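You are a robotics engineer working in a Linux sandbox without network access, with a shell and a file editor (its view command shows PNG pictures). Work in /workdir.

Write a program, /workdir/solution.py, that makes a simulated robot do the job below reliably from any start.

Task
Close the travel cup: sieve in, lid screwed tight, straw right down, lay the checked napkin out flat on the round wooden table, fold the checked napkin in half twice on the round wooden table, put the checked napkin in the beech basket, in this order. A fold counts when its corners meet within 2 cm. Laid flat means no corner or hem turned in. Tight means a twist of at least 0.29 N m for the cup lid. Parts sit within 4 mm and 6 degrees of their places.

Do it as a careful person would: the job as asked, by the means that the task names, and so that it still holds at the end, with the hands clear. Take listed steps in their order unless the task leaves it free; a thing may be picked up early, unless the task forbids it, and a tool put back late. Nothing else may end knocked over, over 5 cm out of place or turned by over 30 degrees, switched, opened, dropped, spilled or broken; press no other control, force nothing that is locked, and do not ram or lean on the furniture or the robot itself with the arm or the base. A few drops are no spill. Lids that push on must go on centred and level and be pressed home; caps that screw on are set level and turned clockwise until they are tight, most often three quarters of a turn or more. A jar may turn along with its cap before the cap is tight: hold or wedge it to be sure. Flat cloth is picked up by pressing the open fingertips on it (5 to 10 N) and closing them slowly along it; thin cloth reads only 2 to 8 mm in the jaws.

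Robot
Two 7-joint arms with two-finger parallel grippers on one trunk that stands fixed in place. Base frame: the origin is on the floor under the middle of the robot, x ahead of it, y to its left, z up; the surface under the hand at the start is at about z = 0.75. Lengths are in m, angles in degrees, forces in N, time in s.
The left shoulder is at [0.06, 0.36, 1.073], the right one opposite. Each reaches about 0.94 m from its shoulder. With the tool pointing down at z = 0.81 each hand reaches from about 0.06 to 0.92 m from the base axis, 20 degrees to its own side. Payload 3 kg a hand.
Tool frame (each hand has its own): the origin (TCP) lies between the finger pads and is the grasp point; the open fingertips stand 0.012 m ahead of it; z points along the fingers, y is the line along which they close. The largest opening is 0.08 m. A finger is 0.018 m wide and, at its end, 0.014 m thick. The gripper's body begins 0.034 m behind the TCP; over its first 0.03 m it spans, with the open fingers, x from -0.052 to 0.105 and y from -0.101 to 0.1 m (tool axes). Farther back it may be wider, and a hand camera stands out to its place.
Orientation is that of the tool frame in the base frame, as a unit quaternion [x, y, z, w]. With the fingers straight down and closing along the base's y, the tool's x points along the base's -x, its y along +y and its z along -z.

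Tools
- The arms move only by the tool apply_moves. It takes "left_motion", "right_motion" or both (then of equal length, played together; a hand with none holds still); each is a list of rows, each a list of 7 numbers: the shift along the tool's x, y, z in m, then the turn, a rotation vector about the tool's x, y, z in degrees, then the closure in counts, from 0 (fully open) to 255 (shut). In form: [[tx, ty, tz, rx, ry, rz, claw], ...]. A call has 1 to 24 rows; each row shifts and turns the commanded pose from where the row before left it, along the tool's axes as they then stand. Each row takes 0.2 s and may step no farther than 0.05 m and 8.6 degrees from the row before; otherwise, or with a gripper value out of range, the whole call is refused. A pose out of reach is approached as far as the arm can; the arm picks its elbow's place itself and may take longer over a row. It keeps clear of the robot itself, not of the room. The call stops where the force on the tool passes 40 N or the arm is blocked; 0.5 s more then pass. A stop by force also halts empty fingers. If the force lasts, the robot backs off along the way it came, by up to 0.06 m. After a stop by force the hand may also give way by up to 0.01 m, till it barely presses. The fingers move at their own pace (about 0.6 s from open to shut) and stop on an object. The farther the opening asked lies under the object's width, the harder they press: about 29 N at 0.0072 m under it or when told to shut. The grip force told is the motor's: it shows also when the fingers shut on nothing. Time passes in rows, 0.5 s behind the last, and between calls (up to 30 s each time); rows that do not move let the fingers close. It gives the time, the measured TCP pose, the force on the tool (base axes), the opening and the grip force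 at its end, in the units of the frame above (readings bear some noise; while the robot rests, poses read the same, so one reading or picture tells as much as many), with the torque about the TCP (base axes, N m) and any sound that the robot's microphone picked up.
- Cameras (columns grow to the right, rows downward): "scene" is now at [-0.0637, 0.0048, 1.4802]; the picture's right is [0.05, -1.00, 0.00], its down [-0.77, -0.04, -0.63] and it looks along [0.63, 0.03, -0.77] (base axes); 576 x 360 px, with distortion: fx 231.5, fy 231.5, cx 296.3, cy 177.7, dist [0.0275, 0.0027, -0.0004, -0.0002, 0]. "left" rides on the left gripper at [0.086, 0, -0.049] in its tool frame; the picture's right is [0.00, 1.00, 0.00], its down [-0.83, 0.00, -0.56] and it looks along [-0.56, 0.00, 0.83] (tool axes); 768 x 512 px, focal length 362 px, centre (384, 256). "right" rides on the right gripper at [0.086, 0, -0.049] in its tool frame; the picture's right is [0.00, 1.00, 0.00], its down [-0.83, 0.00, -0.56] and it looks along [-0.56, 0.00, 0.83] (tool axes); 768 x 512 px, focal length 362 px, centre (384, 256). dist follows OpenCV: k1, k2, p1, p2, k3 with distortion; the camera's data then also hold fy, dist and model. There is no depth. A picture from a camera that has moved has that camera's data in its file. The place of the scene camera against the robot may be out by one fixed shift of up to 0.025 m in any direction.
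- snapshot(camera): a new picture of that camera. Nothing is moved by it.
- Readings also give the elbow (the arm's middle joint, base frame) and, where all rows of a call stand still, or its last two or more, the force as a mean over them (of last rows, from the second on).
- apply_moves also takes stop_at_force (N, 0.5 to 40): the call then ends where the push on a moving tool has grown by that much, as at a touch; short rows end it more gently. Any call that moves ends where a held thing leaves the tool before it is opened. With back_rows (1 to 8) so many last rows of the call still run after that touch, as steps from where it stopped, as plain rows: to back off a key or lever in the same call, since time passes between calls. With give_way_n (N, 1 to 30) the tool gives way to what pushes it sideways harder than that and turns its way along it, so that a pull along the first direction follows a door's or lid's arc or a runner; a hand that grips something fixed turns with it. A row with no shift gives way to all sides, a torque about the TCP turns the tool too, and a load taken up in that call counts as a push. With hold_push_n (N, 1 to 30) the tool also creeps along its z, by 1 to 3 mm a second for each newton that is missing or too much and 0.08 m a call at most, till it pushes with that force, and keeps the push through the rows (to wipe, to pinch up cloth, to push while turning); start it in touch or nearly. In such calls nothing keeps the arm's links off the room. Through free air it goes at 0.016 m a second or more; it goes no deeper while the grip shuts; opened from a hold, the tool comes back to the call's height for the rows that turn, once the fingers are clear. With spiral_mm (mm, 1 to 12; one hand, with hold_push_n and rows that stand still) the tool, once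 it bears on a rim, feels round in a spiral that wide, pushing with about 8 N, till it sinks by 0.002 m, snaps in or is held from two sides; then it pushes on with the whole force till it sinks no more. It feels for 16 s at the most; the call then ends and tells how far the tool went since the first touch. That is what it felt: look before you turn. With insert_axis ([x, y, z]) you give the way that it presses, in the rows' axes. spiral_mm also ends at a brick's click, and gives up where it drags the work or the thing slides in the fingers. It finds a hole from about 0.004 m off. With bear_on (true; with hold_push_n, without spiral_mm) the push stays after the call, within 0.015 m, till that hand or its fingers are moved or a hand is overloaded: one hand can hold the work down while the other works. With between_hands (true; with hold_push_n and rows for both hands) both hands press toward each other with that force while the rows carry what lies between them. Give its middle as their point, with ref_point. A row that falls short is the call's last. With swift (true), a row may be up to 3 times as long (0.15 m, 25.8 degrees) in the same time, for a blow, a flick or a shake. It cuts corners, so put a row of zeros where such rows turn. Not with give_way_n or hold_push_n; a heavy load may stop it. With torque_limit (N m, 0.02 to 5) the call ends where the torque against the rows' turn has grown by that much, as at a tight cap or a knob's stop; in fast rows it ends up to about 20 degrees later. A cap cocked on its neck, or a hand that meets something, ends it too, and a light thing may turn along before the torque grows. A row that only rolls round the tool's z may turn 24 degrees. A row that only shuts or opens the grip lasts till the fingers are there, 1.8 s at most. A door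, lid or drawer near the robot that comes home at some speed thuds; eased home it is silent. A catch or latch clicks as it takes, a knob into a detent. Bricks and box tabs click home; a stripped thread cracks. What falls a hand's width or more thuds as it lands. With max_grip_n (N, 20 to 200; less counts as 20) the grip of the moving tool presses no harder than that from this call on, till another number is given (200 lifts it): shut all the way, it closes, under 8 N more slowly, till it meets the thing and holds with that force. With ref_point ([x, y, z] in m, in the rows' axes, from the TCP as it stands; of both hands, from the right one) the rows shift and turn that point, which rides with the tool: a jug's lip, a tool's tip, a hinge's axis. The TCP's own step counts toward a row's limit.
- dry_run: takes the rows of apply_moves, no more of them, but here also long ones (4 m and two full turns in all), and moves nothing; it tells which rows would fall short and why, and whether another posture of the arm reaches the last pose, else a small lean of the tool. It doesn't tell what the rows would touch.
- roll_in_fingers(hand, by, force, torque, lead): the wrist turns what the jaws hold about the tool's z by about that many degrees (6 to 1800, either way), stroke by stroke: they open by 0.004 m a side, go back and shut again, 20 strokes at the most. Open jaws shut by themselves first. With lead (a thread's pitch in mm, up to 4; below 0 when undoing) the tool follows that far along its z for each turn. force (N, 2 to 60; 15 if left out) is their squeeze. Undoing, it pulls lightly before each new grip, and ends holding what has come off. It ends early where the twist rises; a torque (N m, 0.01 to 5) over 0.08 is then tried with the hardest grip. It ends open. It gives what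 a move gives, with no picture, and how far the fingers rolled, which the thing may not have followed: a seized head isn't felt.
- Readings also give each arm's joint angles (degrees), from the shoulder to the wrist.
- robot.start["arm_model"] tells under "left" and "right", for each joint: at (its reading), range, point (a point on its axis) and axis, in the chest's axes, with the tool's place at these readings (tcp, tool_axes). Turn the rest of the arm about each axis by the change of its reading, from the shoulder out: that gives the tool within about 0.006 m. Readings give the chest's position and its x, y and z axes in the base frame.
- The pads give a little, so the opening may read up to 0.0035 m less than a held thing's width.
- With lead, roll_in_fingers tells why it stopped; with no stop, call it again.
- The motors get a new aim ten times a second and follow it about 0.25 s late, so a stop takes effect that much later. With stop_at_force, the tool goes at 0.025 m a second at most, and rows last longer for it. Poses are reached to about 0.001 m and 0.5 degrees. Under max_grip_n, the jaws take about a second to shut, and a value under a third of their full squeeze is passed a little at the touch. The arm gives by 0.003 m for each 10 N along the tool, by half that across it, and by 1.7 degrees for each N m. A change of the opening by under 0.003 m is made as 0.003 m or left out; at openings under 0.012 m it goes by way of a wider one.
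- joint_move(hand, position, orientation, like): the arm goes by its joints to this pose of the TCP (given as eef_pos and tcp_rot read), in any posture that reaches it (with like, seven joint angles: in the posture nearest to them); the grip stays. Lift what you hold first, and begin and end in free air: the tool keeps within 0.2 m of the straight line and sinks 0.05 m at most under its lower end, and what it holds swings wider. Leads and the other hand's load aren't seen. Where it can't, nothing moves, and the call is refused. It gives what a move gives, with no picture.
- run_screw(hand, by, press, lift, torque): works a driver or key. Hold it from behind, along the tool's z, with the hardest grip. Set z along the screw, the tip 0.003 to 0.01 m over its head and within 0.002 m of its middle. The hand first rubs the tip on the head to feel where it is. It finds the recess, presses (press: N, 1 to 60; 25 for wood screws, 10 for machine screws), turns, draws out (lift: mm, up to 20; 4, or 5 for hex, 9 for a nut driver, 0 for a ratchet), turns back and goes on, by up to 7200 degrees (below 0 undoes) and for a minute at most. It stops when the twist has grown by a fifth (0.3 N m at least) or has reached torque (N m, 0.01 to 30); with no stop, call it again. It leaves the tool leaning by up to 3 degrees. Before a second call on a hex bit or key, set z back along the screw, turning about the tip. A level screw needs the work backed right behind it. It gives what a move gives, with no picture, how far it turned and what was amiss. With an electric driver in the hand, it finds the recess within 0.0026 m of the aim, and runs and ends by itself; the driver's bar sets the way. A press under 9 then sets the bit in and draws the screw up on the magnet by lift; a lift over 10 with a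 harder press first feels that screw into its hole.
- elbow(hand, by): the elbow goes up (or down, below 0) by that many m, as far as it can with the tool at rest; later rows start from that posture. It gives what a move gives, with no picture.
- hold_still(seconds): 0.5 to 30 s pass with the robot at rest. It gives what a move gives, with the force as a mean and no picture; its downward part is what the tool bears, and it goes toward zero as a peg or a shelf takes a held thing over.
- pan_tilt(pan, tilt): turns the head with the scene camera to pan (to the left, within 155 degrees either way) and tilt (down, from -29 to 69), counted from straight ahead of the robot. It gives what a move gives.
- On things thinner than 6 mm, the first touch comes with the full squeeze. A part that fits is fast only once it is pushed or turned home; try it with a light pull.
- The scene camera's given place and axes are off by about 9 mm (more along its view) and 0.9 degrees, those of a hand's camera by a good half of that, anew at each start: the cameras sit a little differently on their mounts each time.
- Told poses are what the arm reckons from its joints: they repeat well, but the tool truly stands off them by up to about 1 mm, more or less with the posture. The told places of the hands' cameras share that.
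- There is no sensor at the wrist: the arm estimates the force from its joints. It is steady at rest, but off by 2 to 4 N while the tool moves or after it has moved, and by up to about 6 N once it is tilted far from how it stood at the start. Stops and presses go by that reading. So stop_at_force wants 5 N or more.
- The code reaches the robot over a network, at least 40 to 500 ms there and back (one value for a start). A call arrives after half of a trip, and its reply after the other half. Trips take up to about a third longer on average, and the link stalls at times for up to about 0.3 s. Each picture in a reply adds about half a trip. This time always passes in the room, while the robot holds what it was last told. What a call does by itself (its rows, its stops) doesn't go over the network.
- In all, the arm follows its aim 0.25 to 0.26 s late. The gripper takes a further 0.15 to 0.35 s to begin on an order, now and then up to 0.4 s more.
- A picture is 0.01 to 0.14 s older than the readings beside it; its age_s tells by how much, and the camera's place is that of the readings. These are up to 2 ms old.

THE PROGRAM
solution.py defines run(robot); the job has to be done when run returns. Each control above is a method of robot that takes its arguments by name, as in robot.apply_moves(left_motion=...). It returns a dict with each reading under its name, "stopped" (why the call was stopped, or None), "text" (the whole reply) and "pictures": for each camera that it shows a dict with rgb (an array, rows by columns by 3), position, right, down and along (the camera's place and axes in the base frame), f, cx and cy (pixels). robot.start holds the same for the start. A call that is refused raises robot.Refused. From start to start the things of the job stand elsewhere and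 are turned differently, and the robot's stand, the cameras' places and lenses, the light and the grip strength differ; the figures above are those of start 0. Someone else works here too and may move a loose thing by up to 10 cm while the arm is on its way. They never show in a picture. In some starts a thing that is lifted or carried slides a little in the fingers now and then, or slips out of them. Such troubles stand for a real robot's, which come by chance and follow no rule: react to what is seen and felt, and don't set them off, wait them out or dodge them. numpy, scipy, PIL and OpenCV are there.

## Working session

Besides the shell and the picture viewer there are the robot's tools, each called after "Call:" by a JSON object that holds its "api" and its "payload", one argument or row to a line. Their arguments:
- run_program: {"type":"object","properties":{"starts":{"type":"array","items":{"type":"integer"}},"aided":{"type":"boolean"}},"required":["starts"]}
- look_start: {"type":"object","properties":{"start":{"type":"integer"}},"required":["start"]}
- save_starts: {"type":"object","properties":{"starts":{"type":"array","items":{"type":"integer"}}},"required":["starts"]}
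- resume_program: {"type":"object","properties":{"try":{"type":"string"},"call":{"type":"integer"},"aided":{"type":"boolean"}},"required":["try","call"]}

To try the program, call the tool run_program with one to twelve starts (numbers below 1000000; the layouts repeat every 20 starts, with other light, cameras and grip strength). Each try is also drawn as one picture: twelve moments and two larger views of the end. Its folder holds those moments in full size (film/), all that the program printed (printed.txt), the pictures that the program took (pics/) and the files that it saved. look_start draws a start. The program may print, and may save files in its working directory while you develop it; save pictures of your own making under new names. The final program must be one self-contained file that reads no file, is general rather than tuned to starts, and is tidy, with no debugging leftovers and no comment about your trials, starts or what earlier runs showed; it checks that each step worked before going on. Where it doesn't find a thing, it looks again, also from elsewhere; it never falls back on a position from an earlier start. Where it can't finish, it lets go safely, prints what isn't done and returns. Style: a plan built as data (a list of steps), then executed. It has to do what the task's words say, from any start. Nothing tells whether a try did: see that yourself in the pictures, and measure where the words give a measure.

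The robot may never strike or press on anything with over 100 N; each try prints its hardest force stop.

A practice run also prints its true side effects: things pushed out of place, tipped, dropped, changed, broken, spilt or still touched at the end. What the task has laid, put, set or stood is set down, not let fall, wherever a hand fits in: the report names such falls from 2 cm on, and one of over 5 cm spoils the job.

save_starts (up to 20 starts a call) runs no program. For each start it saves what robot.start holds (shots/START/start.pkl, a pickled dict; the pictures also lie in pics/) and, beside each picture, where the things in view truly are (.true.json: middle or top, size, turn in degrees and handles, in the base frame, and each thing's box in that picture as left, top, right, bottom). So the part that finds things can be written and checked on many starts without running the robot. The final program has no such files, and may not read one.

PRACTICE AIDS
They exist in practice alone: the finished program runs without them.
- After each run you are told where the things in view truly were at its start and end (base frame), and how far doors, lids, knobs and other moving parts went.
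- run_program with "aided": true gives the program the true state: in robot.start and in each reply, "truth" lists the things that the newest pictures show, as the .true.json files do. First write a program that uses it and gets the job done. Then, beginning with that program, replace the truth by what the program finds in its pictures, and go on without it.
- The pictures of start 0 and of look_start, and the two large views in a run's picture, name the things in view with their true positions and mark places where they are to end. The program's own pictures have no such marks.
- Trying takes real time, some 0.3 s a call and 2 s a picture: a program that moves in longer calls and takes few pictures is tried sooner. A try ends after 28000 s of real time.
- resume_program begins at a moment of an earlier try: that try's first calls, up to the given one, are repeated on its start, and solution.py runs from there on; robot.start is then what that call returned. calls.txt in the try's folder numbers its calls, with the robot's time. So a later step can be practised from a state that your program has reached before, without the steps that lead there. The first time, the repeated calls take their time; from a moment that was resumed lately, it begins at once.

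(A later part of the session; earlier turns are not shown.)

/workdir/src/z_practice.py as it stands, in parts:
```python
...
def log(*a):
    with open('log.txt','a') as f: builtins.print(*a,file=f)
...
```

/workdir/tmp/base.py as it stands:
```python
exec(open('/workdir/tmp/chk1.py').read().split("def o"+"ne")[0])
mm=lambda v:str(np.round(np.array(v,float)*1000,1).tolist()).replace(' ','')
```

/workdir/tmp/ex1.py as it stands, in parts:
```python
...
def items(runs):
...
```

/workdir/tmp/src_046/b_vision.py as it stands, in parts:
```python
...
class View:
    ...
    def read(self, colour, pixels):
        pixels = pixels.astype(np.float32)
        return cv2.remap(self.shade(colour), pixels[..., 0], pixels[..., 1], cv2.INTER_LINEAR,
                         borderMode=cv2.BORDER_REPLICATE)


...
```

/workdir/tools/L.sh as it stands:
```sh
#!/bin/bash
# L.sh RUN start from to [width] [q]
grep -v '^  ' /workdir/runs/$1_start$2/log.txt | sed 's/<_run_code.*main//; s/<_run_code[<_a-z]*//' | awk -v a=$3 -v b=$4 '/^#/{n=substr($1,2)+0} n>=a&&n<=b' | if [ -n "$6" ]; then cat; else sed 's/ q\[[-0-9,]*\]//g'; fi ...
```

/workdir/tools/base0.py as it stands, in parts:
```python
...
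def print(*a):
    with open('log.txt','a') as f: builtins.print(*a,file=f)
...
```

View /workdir/tmp/m.png

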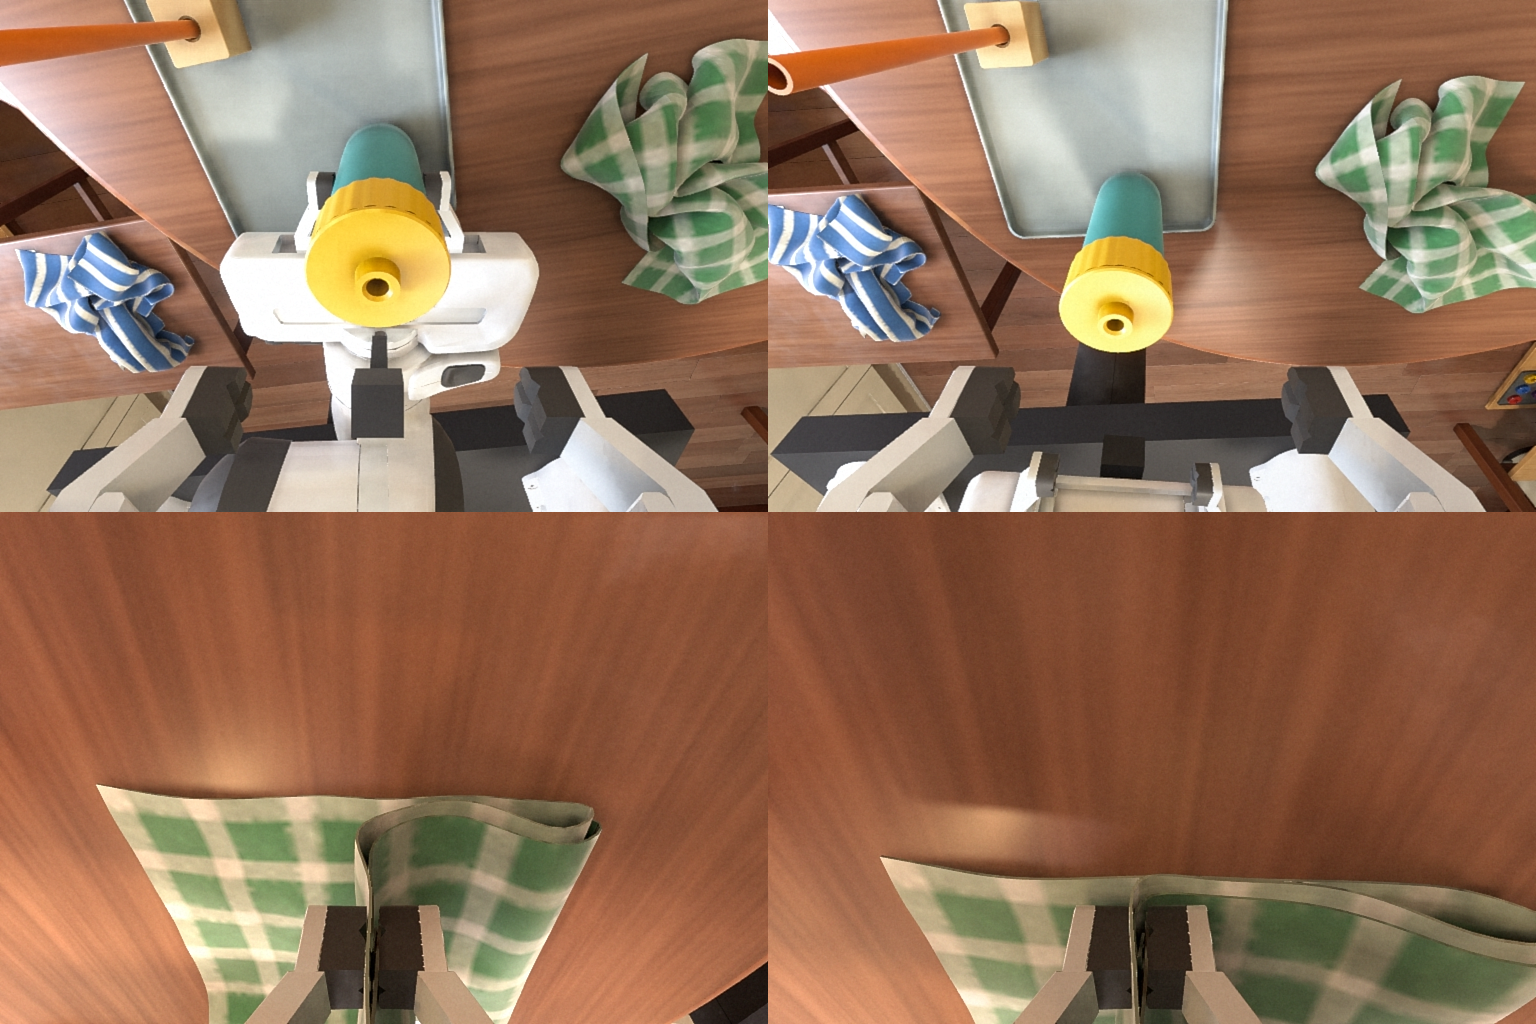

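```bash
cd /workdir && n=$(grep -m1 'STEP lay' runs/047_start305/log.txt | awk '{print $NF}'); tools/L.sh 047 305 $n $((n+125)) 210
```

```text
#167 t307 park_left<is_straw_down l[368,349,1079] F[-1,-1,0] T-0.13 w0.08 g0 
STEP lay the napkin out flat 167
#168 t312 travel<look<flatten r[603,-367,1090] F[3,0,-1] T0.09 w0.08 g0 
#169 PIC right look<flatten [[650,-320,752],[642,-410,751],[563,-534,751],[457,-339,752]] 0.32 0.801
#170 t315 travel<land<slide r[464,-362,835] F[2,0,0] T0.06 w0.025 g0 
#171 t316 land<slide<draw_out r[465,-362,766] F[2,0,1] T0.15 w0.012 g0 
#172 t318 land<slide<draw_out r[465,-362,764] F[2,0,8] T0.14 w0.012 g0 
#173 t321 slide<draw_out<flatten r[437,-251,764] F[4,-4,9] T0.04 w0.0122 g1 
#174 t322 slide<draw_out<flatten r[435,-250,818] F[5,-1,0] T-0.05 w0.012 g0 
#175 t325 travel<look<flatten r[604,-369,1091] F[0,0,-1] T0.07 w0.08 g0 
#176 PIC right look<flatten [[649,-325,753],[647,-405,751],[489,-530,751],[429,-228,752]] 0.43 0.802
#177 t328 travel<flatten r[527,-567,1000] F[2,1,0] T0.2 w0.08 g0 
#178 t333 travel<land<take_up l[435,-250,834] F[-1,0,1] T0.01 w0.0391 g0 
#179 t335 land<take_up<scoop l[434,-250,766] F[-1,0,1] T-0.09 w0.0391 g0 
#180 t336 land<take_up<scoop l[434,-250,763] F[-3,2,9] T-0.09 w0.0393 g2 
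#181 t339 take_up<scoop<take_corner l[451,-261,763] F[-4,2,13] T-0.02 w0.0021 g22 
#182 t340 take_up<scoop<take_corner l[448,-259,774] F[-1,-2,1] T0.04 w0.0021 g21 
#183 t342 travel<flatten r[510,-508,972] F[3,-1,0] T-0.23 w0.08 g0 
#184 PIC right flatten [[648,-326,757],[647,-405,751],[488,-529,751],[457,-246,761]] 0.42 0.802
#185 t347 travel<land<take_up r[486,-505,835] F[2,0,-2] T0.04 w0.0399 g0 
#186 t348 land<take_up<scoop r[485,-504,766] F[1,-1,-1] T0.09 w0.0399 g0 
#187 t350 land<take_up<scoop r[485,-504,763] F[-3,0,8] T-0.08 w0.0399 g0 
#188 t352 take_up<scoop<take_corner r[499,-492,763] F[0,-3,14] T0.16 w0.0021 g26 
#189 t354 take_up<scoop<take_corner r[498,-491,775] F[2,-2,-1] T0.09 w0.0021 g25 
#190 t355 drape<flatten l[445,-243,786] F[-1,-1,1] T-0.05 w0.0021 g22 r[500,-507,787] F[2,0,0] T0.15 w0.0021 g25 
#191 t360 drape<flatten l[489,-231,1121] F[-1,0,1] T-0.05 w0.0021 g21 r[487,-502,1120] F[3,0,-2] T0.09 w0.0021 g25 
#192 t361 drape<flatten l[489,-217,1120] F[0,-1,1] T-0.07 w0.0021 g21 r[488,-516,1120] F[3,-1,-1] T0.07 w0.0021 g26 
#193 t364 drape<flatten l[704,-219,1100] F[0,-3,2] T0.06 w0.0021 g21 r[702,-516,1101] F[0,-1,-1] T0.15 w0.0021 g26 
#194 t365 drape<flatten l[704,-219,1100] F[-1,-3,2] T0.07 w0.0021 g22 r[702,-516,1101] F[0,0,-1] T0.16 w0.0021 g26 
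#195 t370 drape<flatten l[368,-220,786] F[0,1,1] T-0.14 w0.0021 g22 r[366,-513,786] F[2,0,-2] T0.16 w0.0021 g26 
#196 t373 drape<flatten l[342,-220,810] F[-2,-1,-1] T0.03 w0.0603 g0 r[341,-513,810] F[2,-1,-1] T0.09 w0.0601 g0 
#197 t375 lift_off<drape<flatten l[315,-192,950] F[-2,-1,0] T0.0 w0.0603 g0 r[312,-542,951] F[2,-1,0] T0.19 w0.0601 g0 
#198 t377 travel<keep_left_clear<look l[398,43,999] F[-2,-1,1] T0.11 w0.08 g0 
#199 t382 travel<look<flatten r[606,-368,1091] F[0,0,-3] T0.04 w0.079 g0 
#200 PIC right look<flatten [[666,-193,751],[665,-522,751],[336,-532,739],[345,-206,731]] 0.97 0.756
#201 t384 travel<look<flatten r[571,-364,1142] F[3,1,-1] T0.1 w0.079 g0 
#202 PIC right look<flatten [[666,-193,751],[665,-522,751],[336,-532,739],[345,-206,731]] 0.97 0.756
#203 t387 travel<land<slide r[638,-358,835] F[3,-1,0] T-0.09 w0.079 g0 
#204 t389 land<slide<flatten r[638,-358,767] F[2,0,0] T0.04 w0.079 g0 
#205 t390 land<slide<flatten r[638,-358,763] F[0,0,8] T0.2 w0.079 g0 
#206 t392 slide<flatten r[684,-369,763] F[0,0,7] T0.14 w0.079 g0 
#207 t393 slide<flatten r[683,-369,816] F[2,-2,0] T0.12 w0.079 g0 
#208 t396 travel<look<is_flat r[606,-367,1091] F[2,0,-2] T0.07 w0.079 g0 
#209 PIC right look<is_flat [[656,-192,751],[693,-516,751],[366,-529,751],[344,-203,743]] 0.94 0.757
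#210 t399 travel<look<is_flat r[579,-364,1142] F[2,-1,-1] T0.11 w0.079 g0 
#211 PIC right look<is_flat [[656,-192,751],[693,-516,751],[366,-529,751],[344,-203,743]] 0.94 0.757
SAY FLAT 0.94 [515,-360]
SAY Could not lay the napkin out flat: it does not look right
#212 t401 let_go l[398,43,1000] F[0,1,1] T0.0 w0.05 g0 r[579,-364,1142] F[2,-1,-1] T0.1 w0.05 g0 
STEP lay the napkin out flat 212
#213 t403 travel<look<flatten r[606,-367,1091] F[1,0,-1] T0.25 w0.08 g0 
#214 PIC right look<flatten [[656,-192,751],[693,-516,751],[366,-529,751],[344,-203,743]] 0.94 0.757
#215 t406 travel<look<flatten r[580,-364,1142] F[1,1,-1] T0.12 w0.08 g0 
#216 PIC right look<flatten [[656,-192,751],[693,-516,751],[366,-529,751],[344,-203,743]] 0.94 0.757
#217 t409 travel<flatten r[527,-566,1001] F[3,-1,1] T0.03 w0.08 g0 
#218 t412 travel<land<take_up l[348,-235,835] F[-1,1,0] T0.19 w0.0399 g0 
#219 t414 land<take_up<scoop l[347,-235,766] F[-2,0,2] T-0.07 w0.0399 g0 
#220 t415 land<take_up<scoop l[348,-236,762] F[-3,1,6] T-0.03 w0.0399 g0 
#221 t418 take_up<scoop<take_corner l[360,-244,763] F[-8,4,12] T-0.05 w0.0017 g35 
#222 t419 take_up<scoop<take_corner l[362,-244,776] F[0,0,0] T-0.12 w0.0017 g36 
#223 t422 travel<flatten r[717,-495,973] F[4,0,-2] T-0.06 w0.08 g0 
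#224 PIC right flatten [[656,-192,751],[693,-515,751],[366,-529,751],[345,-221,746]] 0.94 0.772
#225 t428 travel<land<take_up r[675,-500,835] F[1,0,0] T0.04 w0.0391 g0 
#226 t430 land<take_up<scoop r[675,-498,769] F[2,1,4] T0.22 w0.0386 g0 
#227 t431 land<take_up<scoop r[676,-499,768] F[0,2,8] T0.13 w0.0384 g0 
#228 t434 take_up<scoop<take_corner r[675,-484,764] F[0,-3,12] T0.27 w0.0 g4 
#229 t435 take_up<scoop<take_corner r[673,-483,775] F[1,0,1] T0.05 w0.0 g0 
#230 t436 spread<take_up<scoop r[673,-483,769] F[1,-2,2] T-0.05 w0.0 g0 
#231 t440 spread<take_up<scoop r[676,-498,764] F[1,4,9] T-0.13 w0.0393 g0 
#232 t441 spread<take_up<scoop r[674,-499,817] F[3,0,0] T-0.04 w0.0397 g0 
#233 t446 travel<flatten r[717,-494,973] F[1,1,-2] T-0.07 w0.0397 g0 
#234 PIC right flatten [[666,-209,751],[685,-536,751],[357,-528,751],[348,-219,747]] 0.93 0.772
#235 t452 travel<land<take_up r[669,-520,836] F[1,-1,2] T0.04 w0.0397 g0 
#236 t453 land<take_up<scoop r[670,-520,803] F[1,3,2] T0.13 w0.0395 g0 stopped in row 3 (right hand): the force on the tool passed its limit at 40 N (the readings are from after the stop)
#237 t459 travel<flatten r[717,-493,972] F[2,1,-2] T0.04 w0.0397 g0 
#238 PIC right flatten [[666,-209,751],[685,-536,751],[357,-528,751],[348,-219,747]] 0.93 0.772
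#239 t464 travel<land<take_up r[668,-518,834] F[4,-2,-2] T0.03 w0.0397 g0 
#240 t466 land<take_up<scoop r[668,-520,803] F[1,0,2] T0.11 w0.0395 g0 stopped in row 3 (right hand): the force on the tool passed its limit at 40 N (the readings are from after the stop)
Traceback (most recent call last):
<run_path>.Failed: the cloth has slipped out of the jaws

SAY Could not lay the napkin out flat: the cloth has slipped out of the jaws
#241 t468 let_go l[363,-243,880] F[-1,-1,0] T0.12 w0.05 g0 r[668,-520,880] F[3,0,2] T0.09 w0.0496 g0 
STEP lay the napkin out flat 241
#242 t471 travel<keep_left_clear<look l[397,44,998] F[0,-2,1] T-0.12 w0.08 g0 
#243 t477 travel<look<flatten r[613,-385,1066] F[0,-1,0] T0.05 w0.0766 g0 
#244 t479 travel<look<flatten r[606,-368,1090] F[3,-1,0] T0.04 w0.0796 g0 
#245 PIC right look<flatten [[666,-209,751],[685,-536,751],[357,-528,751],[347,-206,748]] 0.94 0.759
#246 t482 travel<look<flatten r[578,-370,1141] F[4,1,-1] T0.1 w0.0796 g0 
#247 PIC right look<flatten [[666,-209,751],[685,-536,751],[357,-528,751],[347,-206,748]] 0.94 0.759
#248 t485 travel<flatten r[529,-568,1000] F[2,0,0] T0.14 w0.0796 g0 
#249 t488 travel<land<take_up l[356,-239,834] F[-2,0,2] T0.08 w0.0401 g0 
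#250 t489 land<take_up<scoop l[356,-238,766] F[-2,-1,2] T0.06 w0.0401 g0 
#251 t491 land<take_up<scoop l[356,-239,762] F[-1,0,6] T-0.05 w0.0401 g0 
#252 t494 take_up<scoop<take_corner l[374,-244,763] F[-2,-1,11] T-0.07 w0.0021 g22 
#253 t496 take_up<scoop<take_corner l[373,-242,775] F[-2,0,0] T-0.14 w0.0021 g36 
#254 t498 travel<flatten r[708,-512,972] F[1,1,-1] T0.05 w0.0796 g0 
#255 PIC right flatten [[666,-208,751],[684,-534,751],[353,-525,751],[375,-211,766]] 0.92 0.781
#256 t504 travel<land<take_up r[668,-517,835] F[5,-1,1] T-0.02 w0.0401 g0 
#257 t505 land<take_up<scoop r[667,-517,803] F[2,0,1] T-0.07 w0.0399 g0 stopped in row 3 (right hand): the force on the tool passed its limit at 40 N (the readings are from after the stop)
#258 t510 travel<flatten r[708,-513,973] F[1,1,-1] T0.07 w0.0401 g0 
#259 PIC right flatten [[666,-208,751],[684,-534,751],[353,-525,751],[375,-211,766]] 0.92 0.781
#260 t516 travel<land<take_up r[668,-518,835] F[4,0,-2] T0.11 w0.0401 g0 
#261 t517 land<take_up<scoop r[668,-518,804] F[2,-2,2] T0.11 w0.0399 g0 stopped in row 3 (right hand): the force on the tool passed its limit at 40 N (the readings are from after the stop)
#262 t523 travel<flatten r[708,-513,972] F[2,-1,0] T-0.02 w0.0401 g0 
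#263 PIC right flatten [[666,-208,751],[684,-534,751],[353,-525,751],[375,-211,766]] 0.92 0.781
#264 t528 travel<land<take_up r[668,-518,834] F[2,0,0] T0.03 w0.0401 g0 
#265 t529 land<take_up<scoop r[668,-518,803] F[2,0,4] T0.19 w0.0399 g0 stopped in row 3 (right hand): the force on the tool passed its limit at 40 N (the readings are from after the stop)
Traceback (most recent call last):
<run_path>.Failed: the cloth has slipped out of the jaws

SAY Could not lay the napkin out flat: the cloth has slipped out of the jaws
#266 t532 let_go l[374,-242,880] F[-1,0,-1] T0.01 w0.05 g0 r[669,-519,880] F[2,-2,1] T-0.01 w0.05 g0 
STEP lay the napkin out flat 266
#267 t535 travel<keep_left_clear<look l[397,44,998] F[-1,-1,1] T-0.13 w0.08 g0 
#268 t540 travel<look<flatten r[613,-386,1066] F[3,0,-1] T0.09 w0.075 g0 
#269 t542 travel<look<flatten r[606,-368,1090] F[2,-1,-2] T-0.01 w0.0779 g0 
#270 PIC right look<flatten [[666,-208,751],[684,-534,751],[353,-525,751],[353,-200,743]] 0.94 0.761
#271 t545 travel<look<flatten r[578,-370,1142] F[3,1,0] T0.15 w0.0779 g0 
#272 PIC right look<flatten [[666,-208,751],[684,-534,751],[353,-525,751],[353,-200,743]] 0.94 0.761
#273 t548 travel<flatten r[528,-567,1000] F[3,-1,-1] T0.03 w0.0779 g0 
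#274 t551 travel<land<take_up l[365,-233,837] F[0,-1,2] T-0.04 w0.0399 g0 
#275 t552 land<take_up<scoop l[366,-234,767] F[0,0,1] T0.01 w0.0399 g0 
#276 t554 land<take_up<scoop l[366,-234,762] F[-1,3,8] T-0.15 w0.0401 g1 
#277 t557 take_up<scoop<take_corner l[383,-238,763] F[-4,2,14] T0.02 w0.0019 g18 
#278 t558 take_up<scoop<take_corner l[383,-236,775] F[-1,-1,0] T-0.13 w0.0019 g18 
#279 t560 travel<flatten r[373,-504,974] F[2,0,-1] T0.01 w0.0779 g0 
#280 PIC right flatten [[666,-208,751],[684,-534,751],[351,-523,751],[374,-213,756]] 0.92 0.777
#281 t566 travel<land<take_up r[672,-516,835] F[4,-2,0] T0.16 w0.0399 g0 
#282 t568 land<take_up<scoop r[671,-516,766] F[3,0,0] T-0.02 w0.0399 g0 
#283 t569 land<take_up<scoop r[672,-516,763] F[-3,1,8] T0.08 w0.0393 g0 
#284 t572 take_up<scoop<take_corner r[656,-519,763] F[5,1,12] T0.17 w0.0021 g22 
#285 t574 take_up<scoop<take_corner r[654,-519,774] F[4,0,-1] T-0.03 w0.0021 g35 
#286 t575 drape<flatten l[432,-288,787] F[-1,0,0] T-0.07 w0.0019 g18 r[604,-468,787] F[3,-3,-2] T0.02 w0.0021 g35 
#287 t581 drape<flatten l[432,-288,804] F[-1,-1,0] T-0.08 w0.0019 g18 r[604,-467,803] F[5,-1,-2] T-0.04 w0.0019 g35 
#288 t585 drape<flatten l[487,-242,1121] F[0,1,0] T-0.1 w0.0019 g18 r[490,-492,1121] F[3,0,0] T0.09 w0.0019 g35 
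#289 t586 drape<flatten l[487,-228,1121] F[-1,-2,0] T-0.01 w0.0019 g18 r[490,-506,1121] F[5,0,-2] T0.02 w0.0019 g34 
#290 t590 drape<flatten l[688,-239,1102] F[0,-3,2] T-0.1 w0.0019 g18 r[690,-517,1101] F[3,-1,-2] T0.02 w0.0019 g36 
#291 t592 drape<flatten l[688,-239,1102] F[0,-3,2] T-0.1 w0.0019 g18 r[690,-517,1101] F[3,-1,-2] T0.02 w0.0019 g35 
#292 t597 drape<flatten l[353,-244,784] F[-2,1,0] T-0.08 w0.0019 g18 r[351,-514,786] F[1,1,-1] T0.0 w0.0019 g35 
```

```bash
cd /workdir && n=$(grep -m1 'STEP lay' runs/047_start310/log.txt | awk '{print $NF}'); tools/L.sh 047 310 $((n+28)) $((n+70)) 210; python3 tmp/top.py 047 3 0.46 310:is_flat,is_strip 305:200,209 307:is_flat
```

```text
#185 t324 drape<flatten l[407,-216,784] F[2,2,-1] T0.0 w0.0018 g39 r[405,-513,787] F[2,0,2] T0.01 w0.0021 g21 
#186 t327 drape<flatten l[382,-217,810] F[3,1,-1] T-0.11 w0.0596 g0 r[381,-513,810] F[0,1,2] T-0.02 w0.0595 g0 
#187 t328 lift_off<drape<flatten l[354,-188,949] F[2,1,1] T-0.1 w0.0596 g0 r[353,-542,950] F[0,-2,2] T-0.08 w0.0595 g0 
#188 t331 travel<keep_left_clear<look l[398,45,999] F[0,1,2] T-0.1 w0.0774 g0 
#189 t334 travel<look<flatten r[607,-366,1090] F[0,2,0] T0.08 w0.0795 g0 
#190 PIC right look<flatten [[709,-199,751],[697,-526,751],[373,-529,751],[375,-200,751]] 0.98 0.762
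#191 t336 travel<look<flatten r[595,-361,1141] F[1,1,1] T0.11 w0.0795 g0 
#192 PIC right look<flatten [[709,-199,751],[697,-526,751],[373,-529,751],[375,-200,751]] 0.98 0.762
#193 t339 travel<land<slide r[677,-359,836] F[0,-1,3] T-0.1 w0.0795 g0 
#194 t341 land<slide<flatten r[676,-359,766] F[1,0,2] T-0.02 w0.0795 g0 
#195 t342 land<slide<flatten r[677,-359,764] F[0,1,7] T-0.01 w0.0795 g0 
#196 t343 slide<flatten r[697,-364,764] F[-2,3,8] T-0.12 w0.0795 g0 
#197 t344 slide<flatten r[696,-365,820] F[1,0,1] T-0.08 w0.0795 g0 
#198 t347 travel<look<is_flat r[607,-366,1090] F[1,1,0] T0.02 w0.0795 g0 
#199 PIC right look<is_flat [[725,-203,751],[713,-532,751],[386,-534,751],[391,-205,751]] 0.97 0.759
SAY FLAT 0.97 [554,-369]
STEP fold the napkin once 199
#200 t359 travel<set_elbow<pinch_midline r[571,-560,999] F[1,0,2] T-0.01 w0.0795 g0 
#201 t364 swing<set_elbow<pinch_midline r[570,-560,1000] F[0,1,3] T-0.07 w0.0795 g0 
#202 t366 travel<land<take_up r[549,-518,835] F[0,-1,2] T-0.03 w0.0485 g0 
#203 t369 travel<land<take_up l[557,-212,834] F[2,2,-1] T-0.21 w0.0487 g0 
#204 t371 land<take_up<pinch_midline l[557,-213,766] F[1,1,0] T-0.14 w0.0487 g0 r[548,-518,767] F[0,1,1] T-0.01 w0.0485 g0 
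#205 t372 land<take_up<pinch_midline l[558,-213,764] F[-1,2,8] T-0.17 w0.0487 g0 r[548,-518,764] F[0,2,5] T-0.01 w0.0485 g0 
#206 t376 take_up<pinch_midline<fold_once l[558,-214,764] F[-1,1,13] T-0.1 w0.0022 g20 r[548,-518,764] F[0,0,16] T0.02 w0.0022 g20 
#207 t377 take_up<pinch_midline<fold_once l[557,-212,775] F[2,1,0] T-0.15 w0.002 g39 r[548,-518,778] F[1,0,0] T-0.06 w0.002 g38 
#208 t380 fold_once l[585,-212,948] F[1,2,1] T-0.21 w0.002 g39 r[599,-516,947] F[0,0,2] T-0.16 w0.002 g39 
#209 t381 fold_once l[585,-212,948] F[1,2,1] T-0.23 w0.002 g39 r[599,-517,947] F[0,1,1] T-0.18 w0.002 g39 
#210 t388 fold_once l[393,-221,772] F[1,2,2] T-0.08 w0.002 g39 r[406,-526,772] F[0,0,4] T0.08 w0.002 g39 
#211 t390 fold_once l[364,-222,800] F[2,0,0] T-0.1 w0.03 g0 r[378,-528,800] F[0,0,0] T-0.04 w0.03 g0 
#212 t392 lift_off<fold_once l[336,-194,939] F[2,1,0] T-0.16 w0.03 g0 r[349,-555,939] F[0,1,2] T0.0 w0.03 g0 
#213 t394 travel<keep_left_clear<look l[399,44,1000] F[3,-2,-1] T-0.09 w0.08 g0 
#214 t396 travel<set_elbow<look r[570,-560,999] F[2,1,1] T-0.06 w0.08 g0 
#215 t398 swing<set_elbow<look r[570,-560,1000] F[0,0,2] T-0.03 w0.08 g0 
#216 t403 travel<look<is_strip r[511,-371,1020] F[1,1,1] T-0.09 w0.08 g0 
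#217 PIC right look<is_strip [[536,-204,751],[541,-535,752],[541,-540,752],[472,-227,751]] 0.51 0.766
SAY F1 [[-64,-23],[0,-5]]
STEP match the corners of the napkin's first fold 217
#218 t405 travel<look<strip_hems r[517,-373,1020] F[-1,1,0] T-0.04 w0.08 g0 
#219 PIC right look<strip_hems<even_out [[536,-204,751],[541,-535,752],[541,-540,752],[472,-227,751]] 0.51 0.766
HEMS [-4,1] 0.93
HEMS [2,7] 0.93
#220 t406 travel<look<strip_hems r[517,-373,1020] F[-1,1,0] T-0.04 w0.08 g0 
#221 PIC right look<strip_hems<strip_corners_meet [[536,-204,751],[541,-535,752],[541,-540,752],[472,-227,751]] 0.51 0.766
HEMS [-2,1] 0.94
HEMS [1,6] 0.92
SAY F1 [[-64,-23],[0,-5]]
SIDES [163,342,171,332] 50
STEP fold the napkin twice 221
#222 t416 travel<land<slide r[465,-372,861] F[0,-1,3] T0.01 w0.08 g0 
#223 t417 travel<land<slide r[458,-372,835] F[-1,0,1] T-0.03 w0.08 g0 
#224 t419 land<slide<glide r[458,-372,766] F[0,1,2] T0.0 w0.08 g0 
#225 t420 land<slide<glide r[459,-372,764] F[1,0,3] T-0.08 w0.08 g0 
#226 t423 slide<glide<turn_strip r[508,-377,764] F[1,-2,2] T-0.06 w0.08 g0 stopped in row 10 (right hand): the force on the tool passed its limit at 40 N (the readings are from after the stop)
#227 t428 slide<glide<turn_strip r[719,-409,764] F[-3,0,9] T0.01 w0.08 g0 
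```

View /workdir/tmp/m.png

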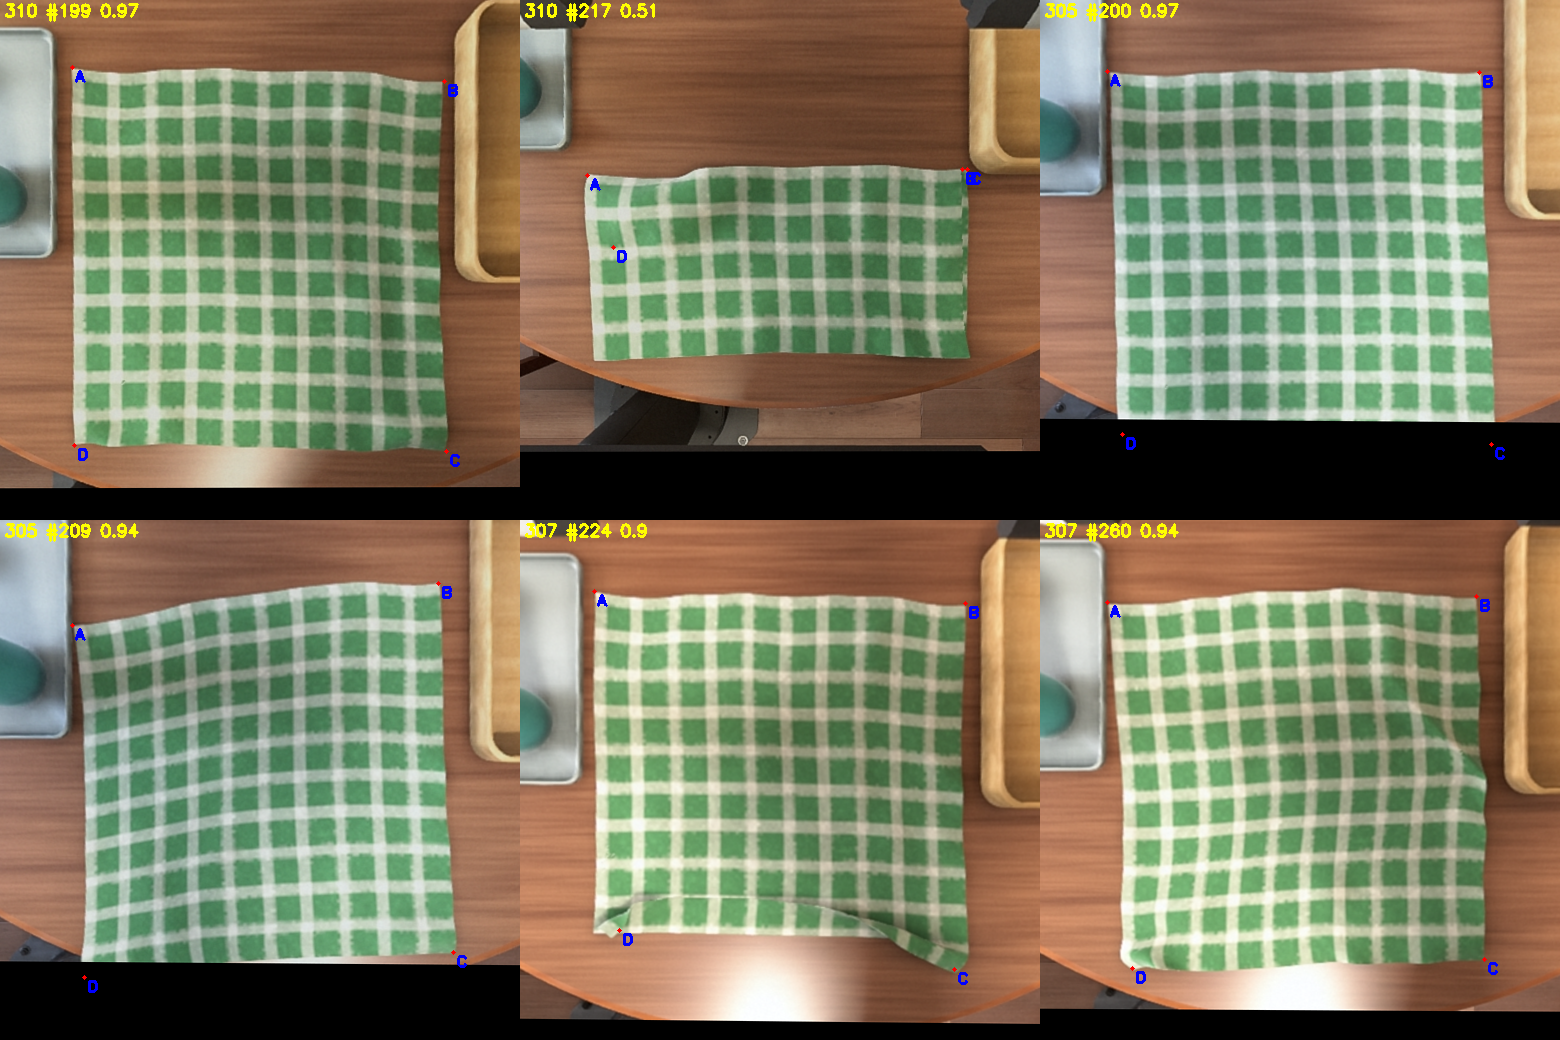

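```bash
cd /workdir && python3 - <<'E'
import glob,re,json
rows=[]
for d in sorted(glob.glob('runs/0[34]*_start*')):
    try: L=open(d+'/log.txt').read().split('\n')
    except: continue
    fl=[l for l in L if l.startswith('SAY FLAT')]; f1=[l for l in L if l.startswith('SAY F1')]
    if not fl and not f1: continue
    v=json.loads(f1[0][7:]) if f1 else None
    rows.append((d[5:],[l.split()[2] for l in fl],v))
import collections
by=collections.OrderedDict()
for d,fl,v in rows: by.setdefault(d[:3],[]).append((d[9:],fl,v))
for r,x in by.items():
    bad=[(k,fl,v) for k,fl,v in x if (v and max((a*a+b*b)**.5 for a,b in v)>16) or (fl and float(fl[0])<.945)]
    print(r,len(x),bad)
E
```

```text
032 8 [('10', ['0.98'], [[-10, 3], [21, 2]]), ('15', ['0.98'], [[-5, 0], [21, 3]]), ('2', ['0.98'], [[-65, -26], [-2, -7]]), ('3', ['0.96'], [[-29, -15], [-16, -2]])]
035 12 [('0', ['0.97'], [[-24, -4], [-3, -9]]), ('1', ['0.99'], [[-73, -8], [3, 8]])]
037 12 [('0', ['0.98'], [[-8, 3], [19, 1]])]
038 11 [('10', ['0.96'], [[-25, -11], [18, 3]])]
039 12 [('14', ['0.97', '0.97'], [[-8, 2], [20, 0]]), ('8', ['0.98', '0.97'], [[8, -13], [-4, -17]])]
040 12 [('0', ['0.97'], [[-30, 0], [-5, -1]]), ('1', ['0.98'], [[-50, -15], [-9, -3]]), ('3', ['0.97'], [[-13, 16], [58, 26]]), ('4', ['0.96'], [[-5, -7], [-17, -11]]), ('6', ['0.94'], None)]
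041 12 []
042 12 [('3', ['0.98', '0.25'], [[-15, -17], [-5, -6]]), ('6', ['0.97', '0.51'], [[-28, -18], [-1, -6]])]
044 12 [('207', ['0.97'], [[-12, -11], [-7, -19]]), ('211', ['0.99'], [[-27, -18], [-5, -6]]), ('215', ['0.98'], [[-27, -23], [0, -10]])]
045 9 [('12', ['0.89'], [[-11, -29], [-6, -8]]), ('5', ['0.94'], [[-1, -10], [-5, -11]])]
046 1 []
047 12 [('305', ['0.94'], None), ('307', ['0.9', '0.94'], [[-8, -4], [-8, -2]]), ('310', ['0.97'], [[-64, -23], [0, -5]])]
```

```bash
cd /workdir && n=$(grep -m1 'STEP lay' runs/047_start307/log.txt | awk '{print $NF}'); tools/L.sh 047 307 $((n+8)) $((n+34)) 170; python3 tmp/top.py 047 4 0.5 307:flatten@1,flatten@2,flatten@3 301:flatten@1,flatten@2,flatten@3 045_start12:flatten@2,flatten@3
```

```text
#192 t311 travel<look<flatten r[605,-366,1090] F[1,1,0] T-0.04 w0.0798 g0 
#193 PIC right look<flatten [[649,-327,751],[643,-408,751],[488,-532,751],[432,-235,752]] 0.42 0.801
#194 t314 travel<flatten r[525,-566,999] F[1,0,0] T0.08 w0.0798 g0 
#195 t317 travel<land<take_up l[433,-256,834] F[0,0,2] T0.19 w0.04 g0 
#196 t319 land<take_up<scoop l[433,-255,766] F[0,0,1] T0.03 w0.04 g0 
#197 t320 land<take_up<scoop l[434,-255,764] F[0,2,8] T0.13 w0.0403 g1 
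#198 t323 take_up<scoop<take_corner l[449,-265,764] F[-2,1,11] T0.04 w0.0021 g22 
#199 t324 take_up<scoop<take_corner l[449,-264,776] F[-1,-1,1] T0.05 w0.0021 g23 
#200 t326 travel<flatten r[509,-508,973] F[1,1,0] T-0.06 w0.0798 g0 
#201 PIC right flatten [[649,-328,751],[643,-408,751],[486,-531,751],[452,-257,764]] 0.41 0.801
#202 t330 travel<land<take_up r[484,-507,834] F[2,1,0] T-0.04 w0.0398 g0 
#203 t331 land<take_up<scoop r[484,-507,766] F[2,0,0] T-0.16 w0.0398 g0 
#204 t333 land<take_up<scoop r[484,-507,764] F[0,1,7] T-0.18 w0.0399 g0 
#205 t335 take_up<scoop<take_corner r[496,-494,764] F[0,-2,11] T-0.26 w0.0022 g21 
#206 t336 take_up<scoop<take_corner r[495,-494,776] F[1,0,-1] T-0.15 w0.0021 g21 
#207 t337 drape<flatten l[444,-246,789] F[0,0,0] T0.02 w0.0021 g23 r[498,-511,788] F[1,1,-1] T-0.09 w0.0021 g20 
#208 t342 drape<flatten l[489,-232,1120] F[1,0,0] T0.08 w0.0021 g23 r[487,-502,1121] F[2,0,-1] T-0.19 w0.0021 g21 
#209 t343 drape<flatten l[489,-218,1121] F[1,0,1] T0.15 w0.0021 g23 r[486,-515,1121] F[1,1,-1] T-0.18 w0.0021 g20 
#210 t346 drape<flatten l[743,-222,1100] F[1,-1,2] T0.09 w0.0021 g23 r[741,-514,1101] F[1,0,0] T-0.13 w0.0021 g21 
#211 t347 drape<flatten l[744,-222,1100] F[1,-1,1] T0.14 w0.0021 g23 r[741,-514,1101] F[1,0,0] T-0.11 w0.0021 g21 
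#212 t351 drape<flatten l[406,-218,786] F[1,1,1] T0.12 w0.0021 g23 r[406,-510,785] F[3,-1,0] T0.26 w0.0021 g21 
#213 t354 drape<flatten l[381,-218,810] F[1,0,1] T-0.11 w0.0598 g0 r[382,-509,809] F[3,0,-1] T-0.22 w0.0603 g0 
#214 t356 lift_off<drape<flatten l[353,-190,950] F[0,-1,2] T0.02 w0.0598 g0 r[354,-538,948] F[2,0,-1] T-0.05 w0.0603 g0 
#215 t358 travel<keep_left_clear<look l[400,43,1000] F[0,0,1] T0.02 w0.0775 g0 
#216 t364 travel<look<flatten r[605,-368,1091] F[2,0,-1] T-0.07 w0.08 g0 
#217 PIC right look<flatten [[706,-192,751],[700,-516,751],[378,-516,760],[405,-217,773]] 0.89 0.773
#218 t366 travel<land<slide r[674,-353,835] F[1,-1,-1] T-0.01 w0.08 g0 
```

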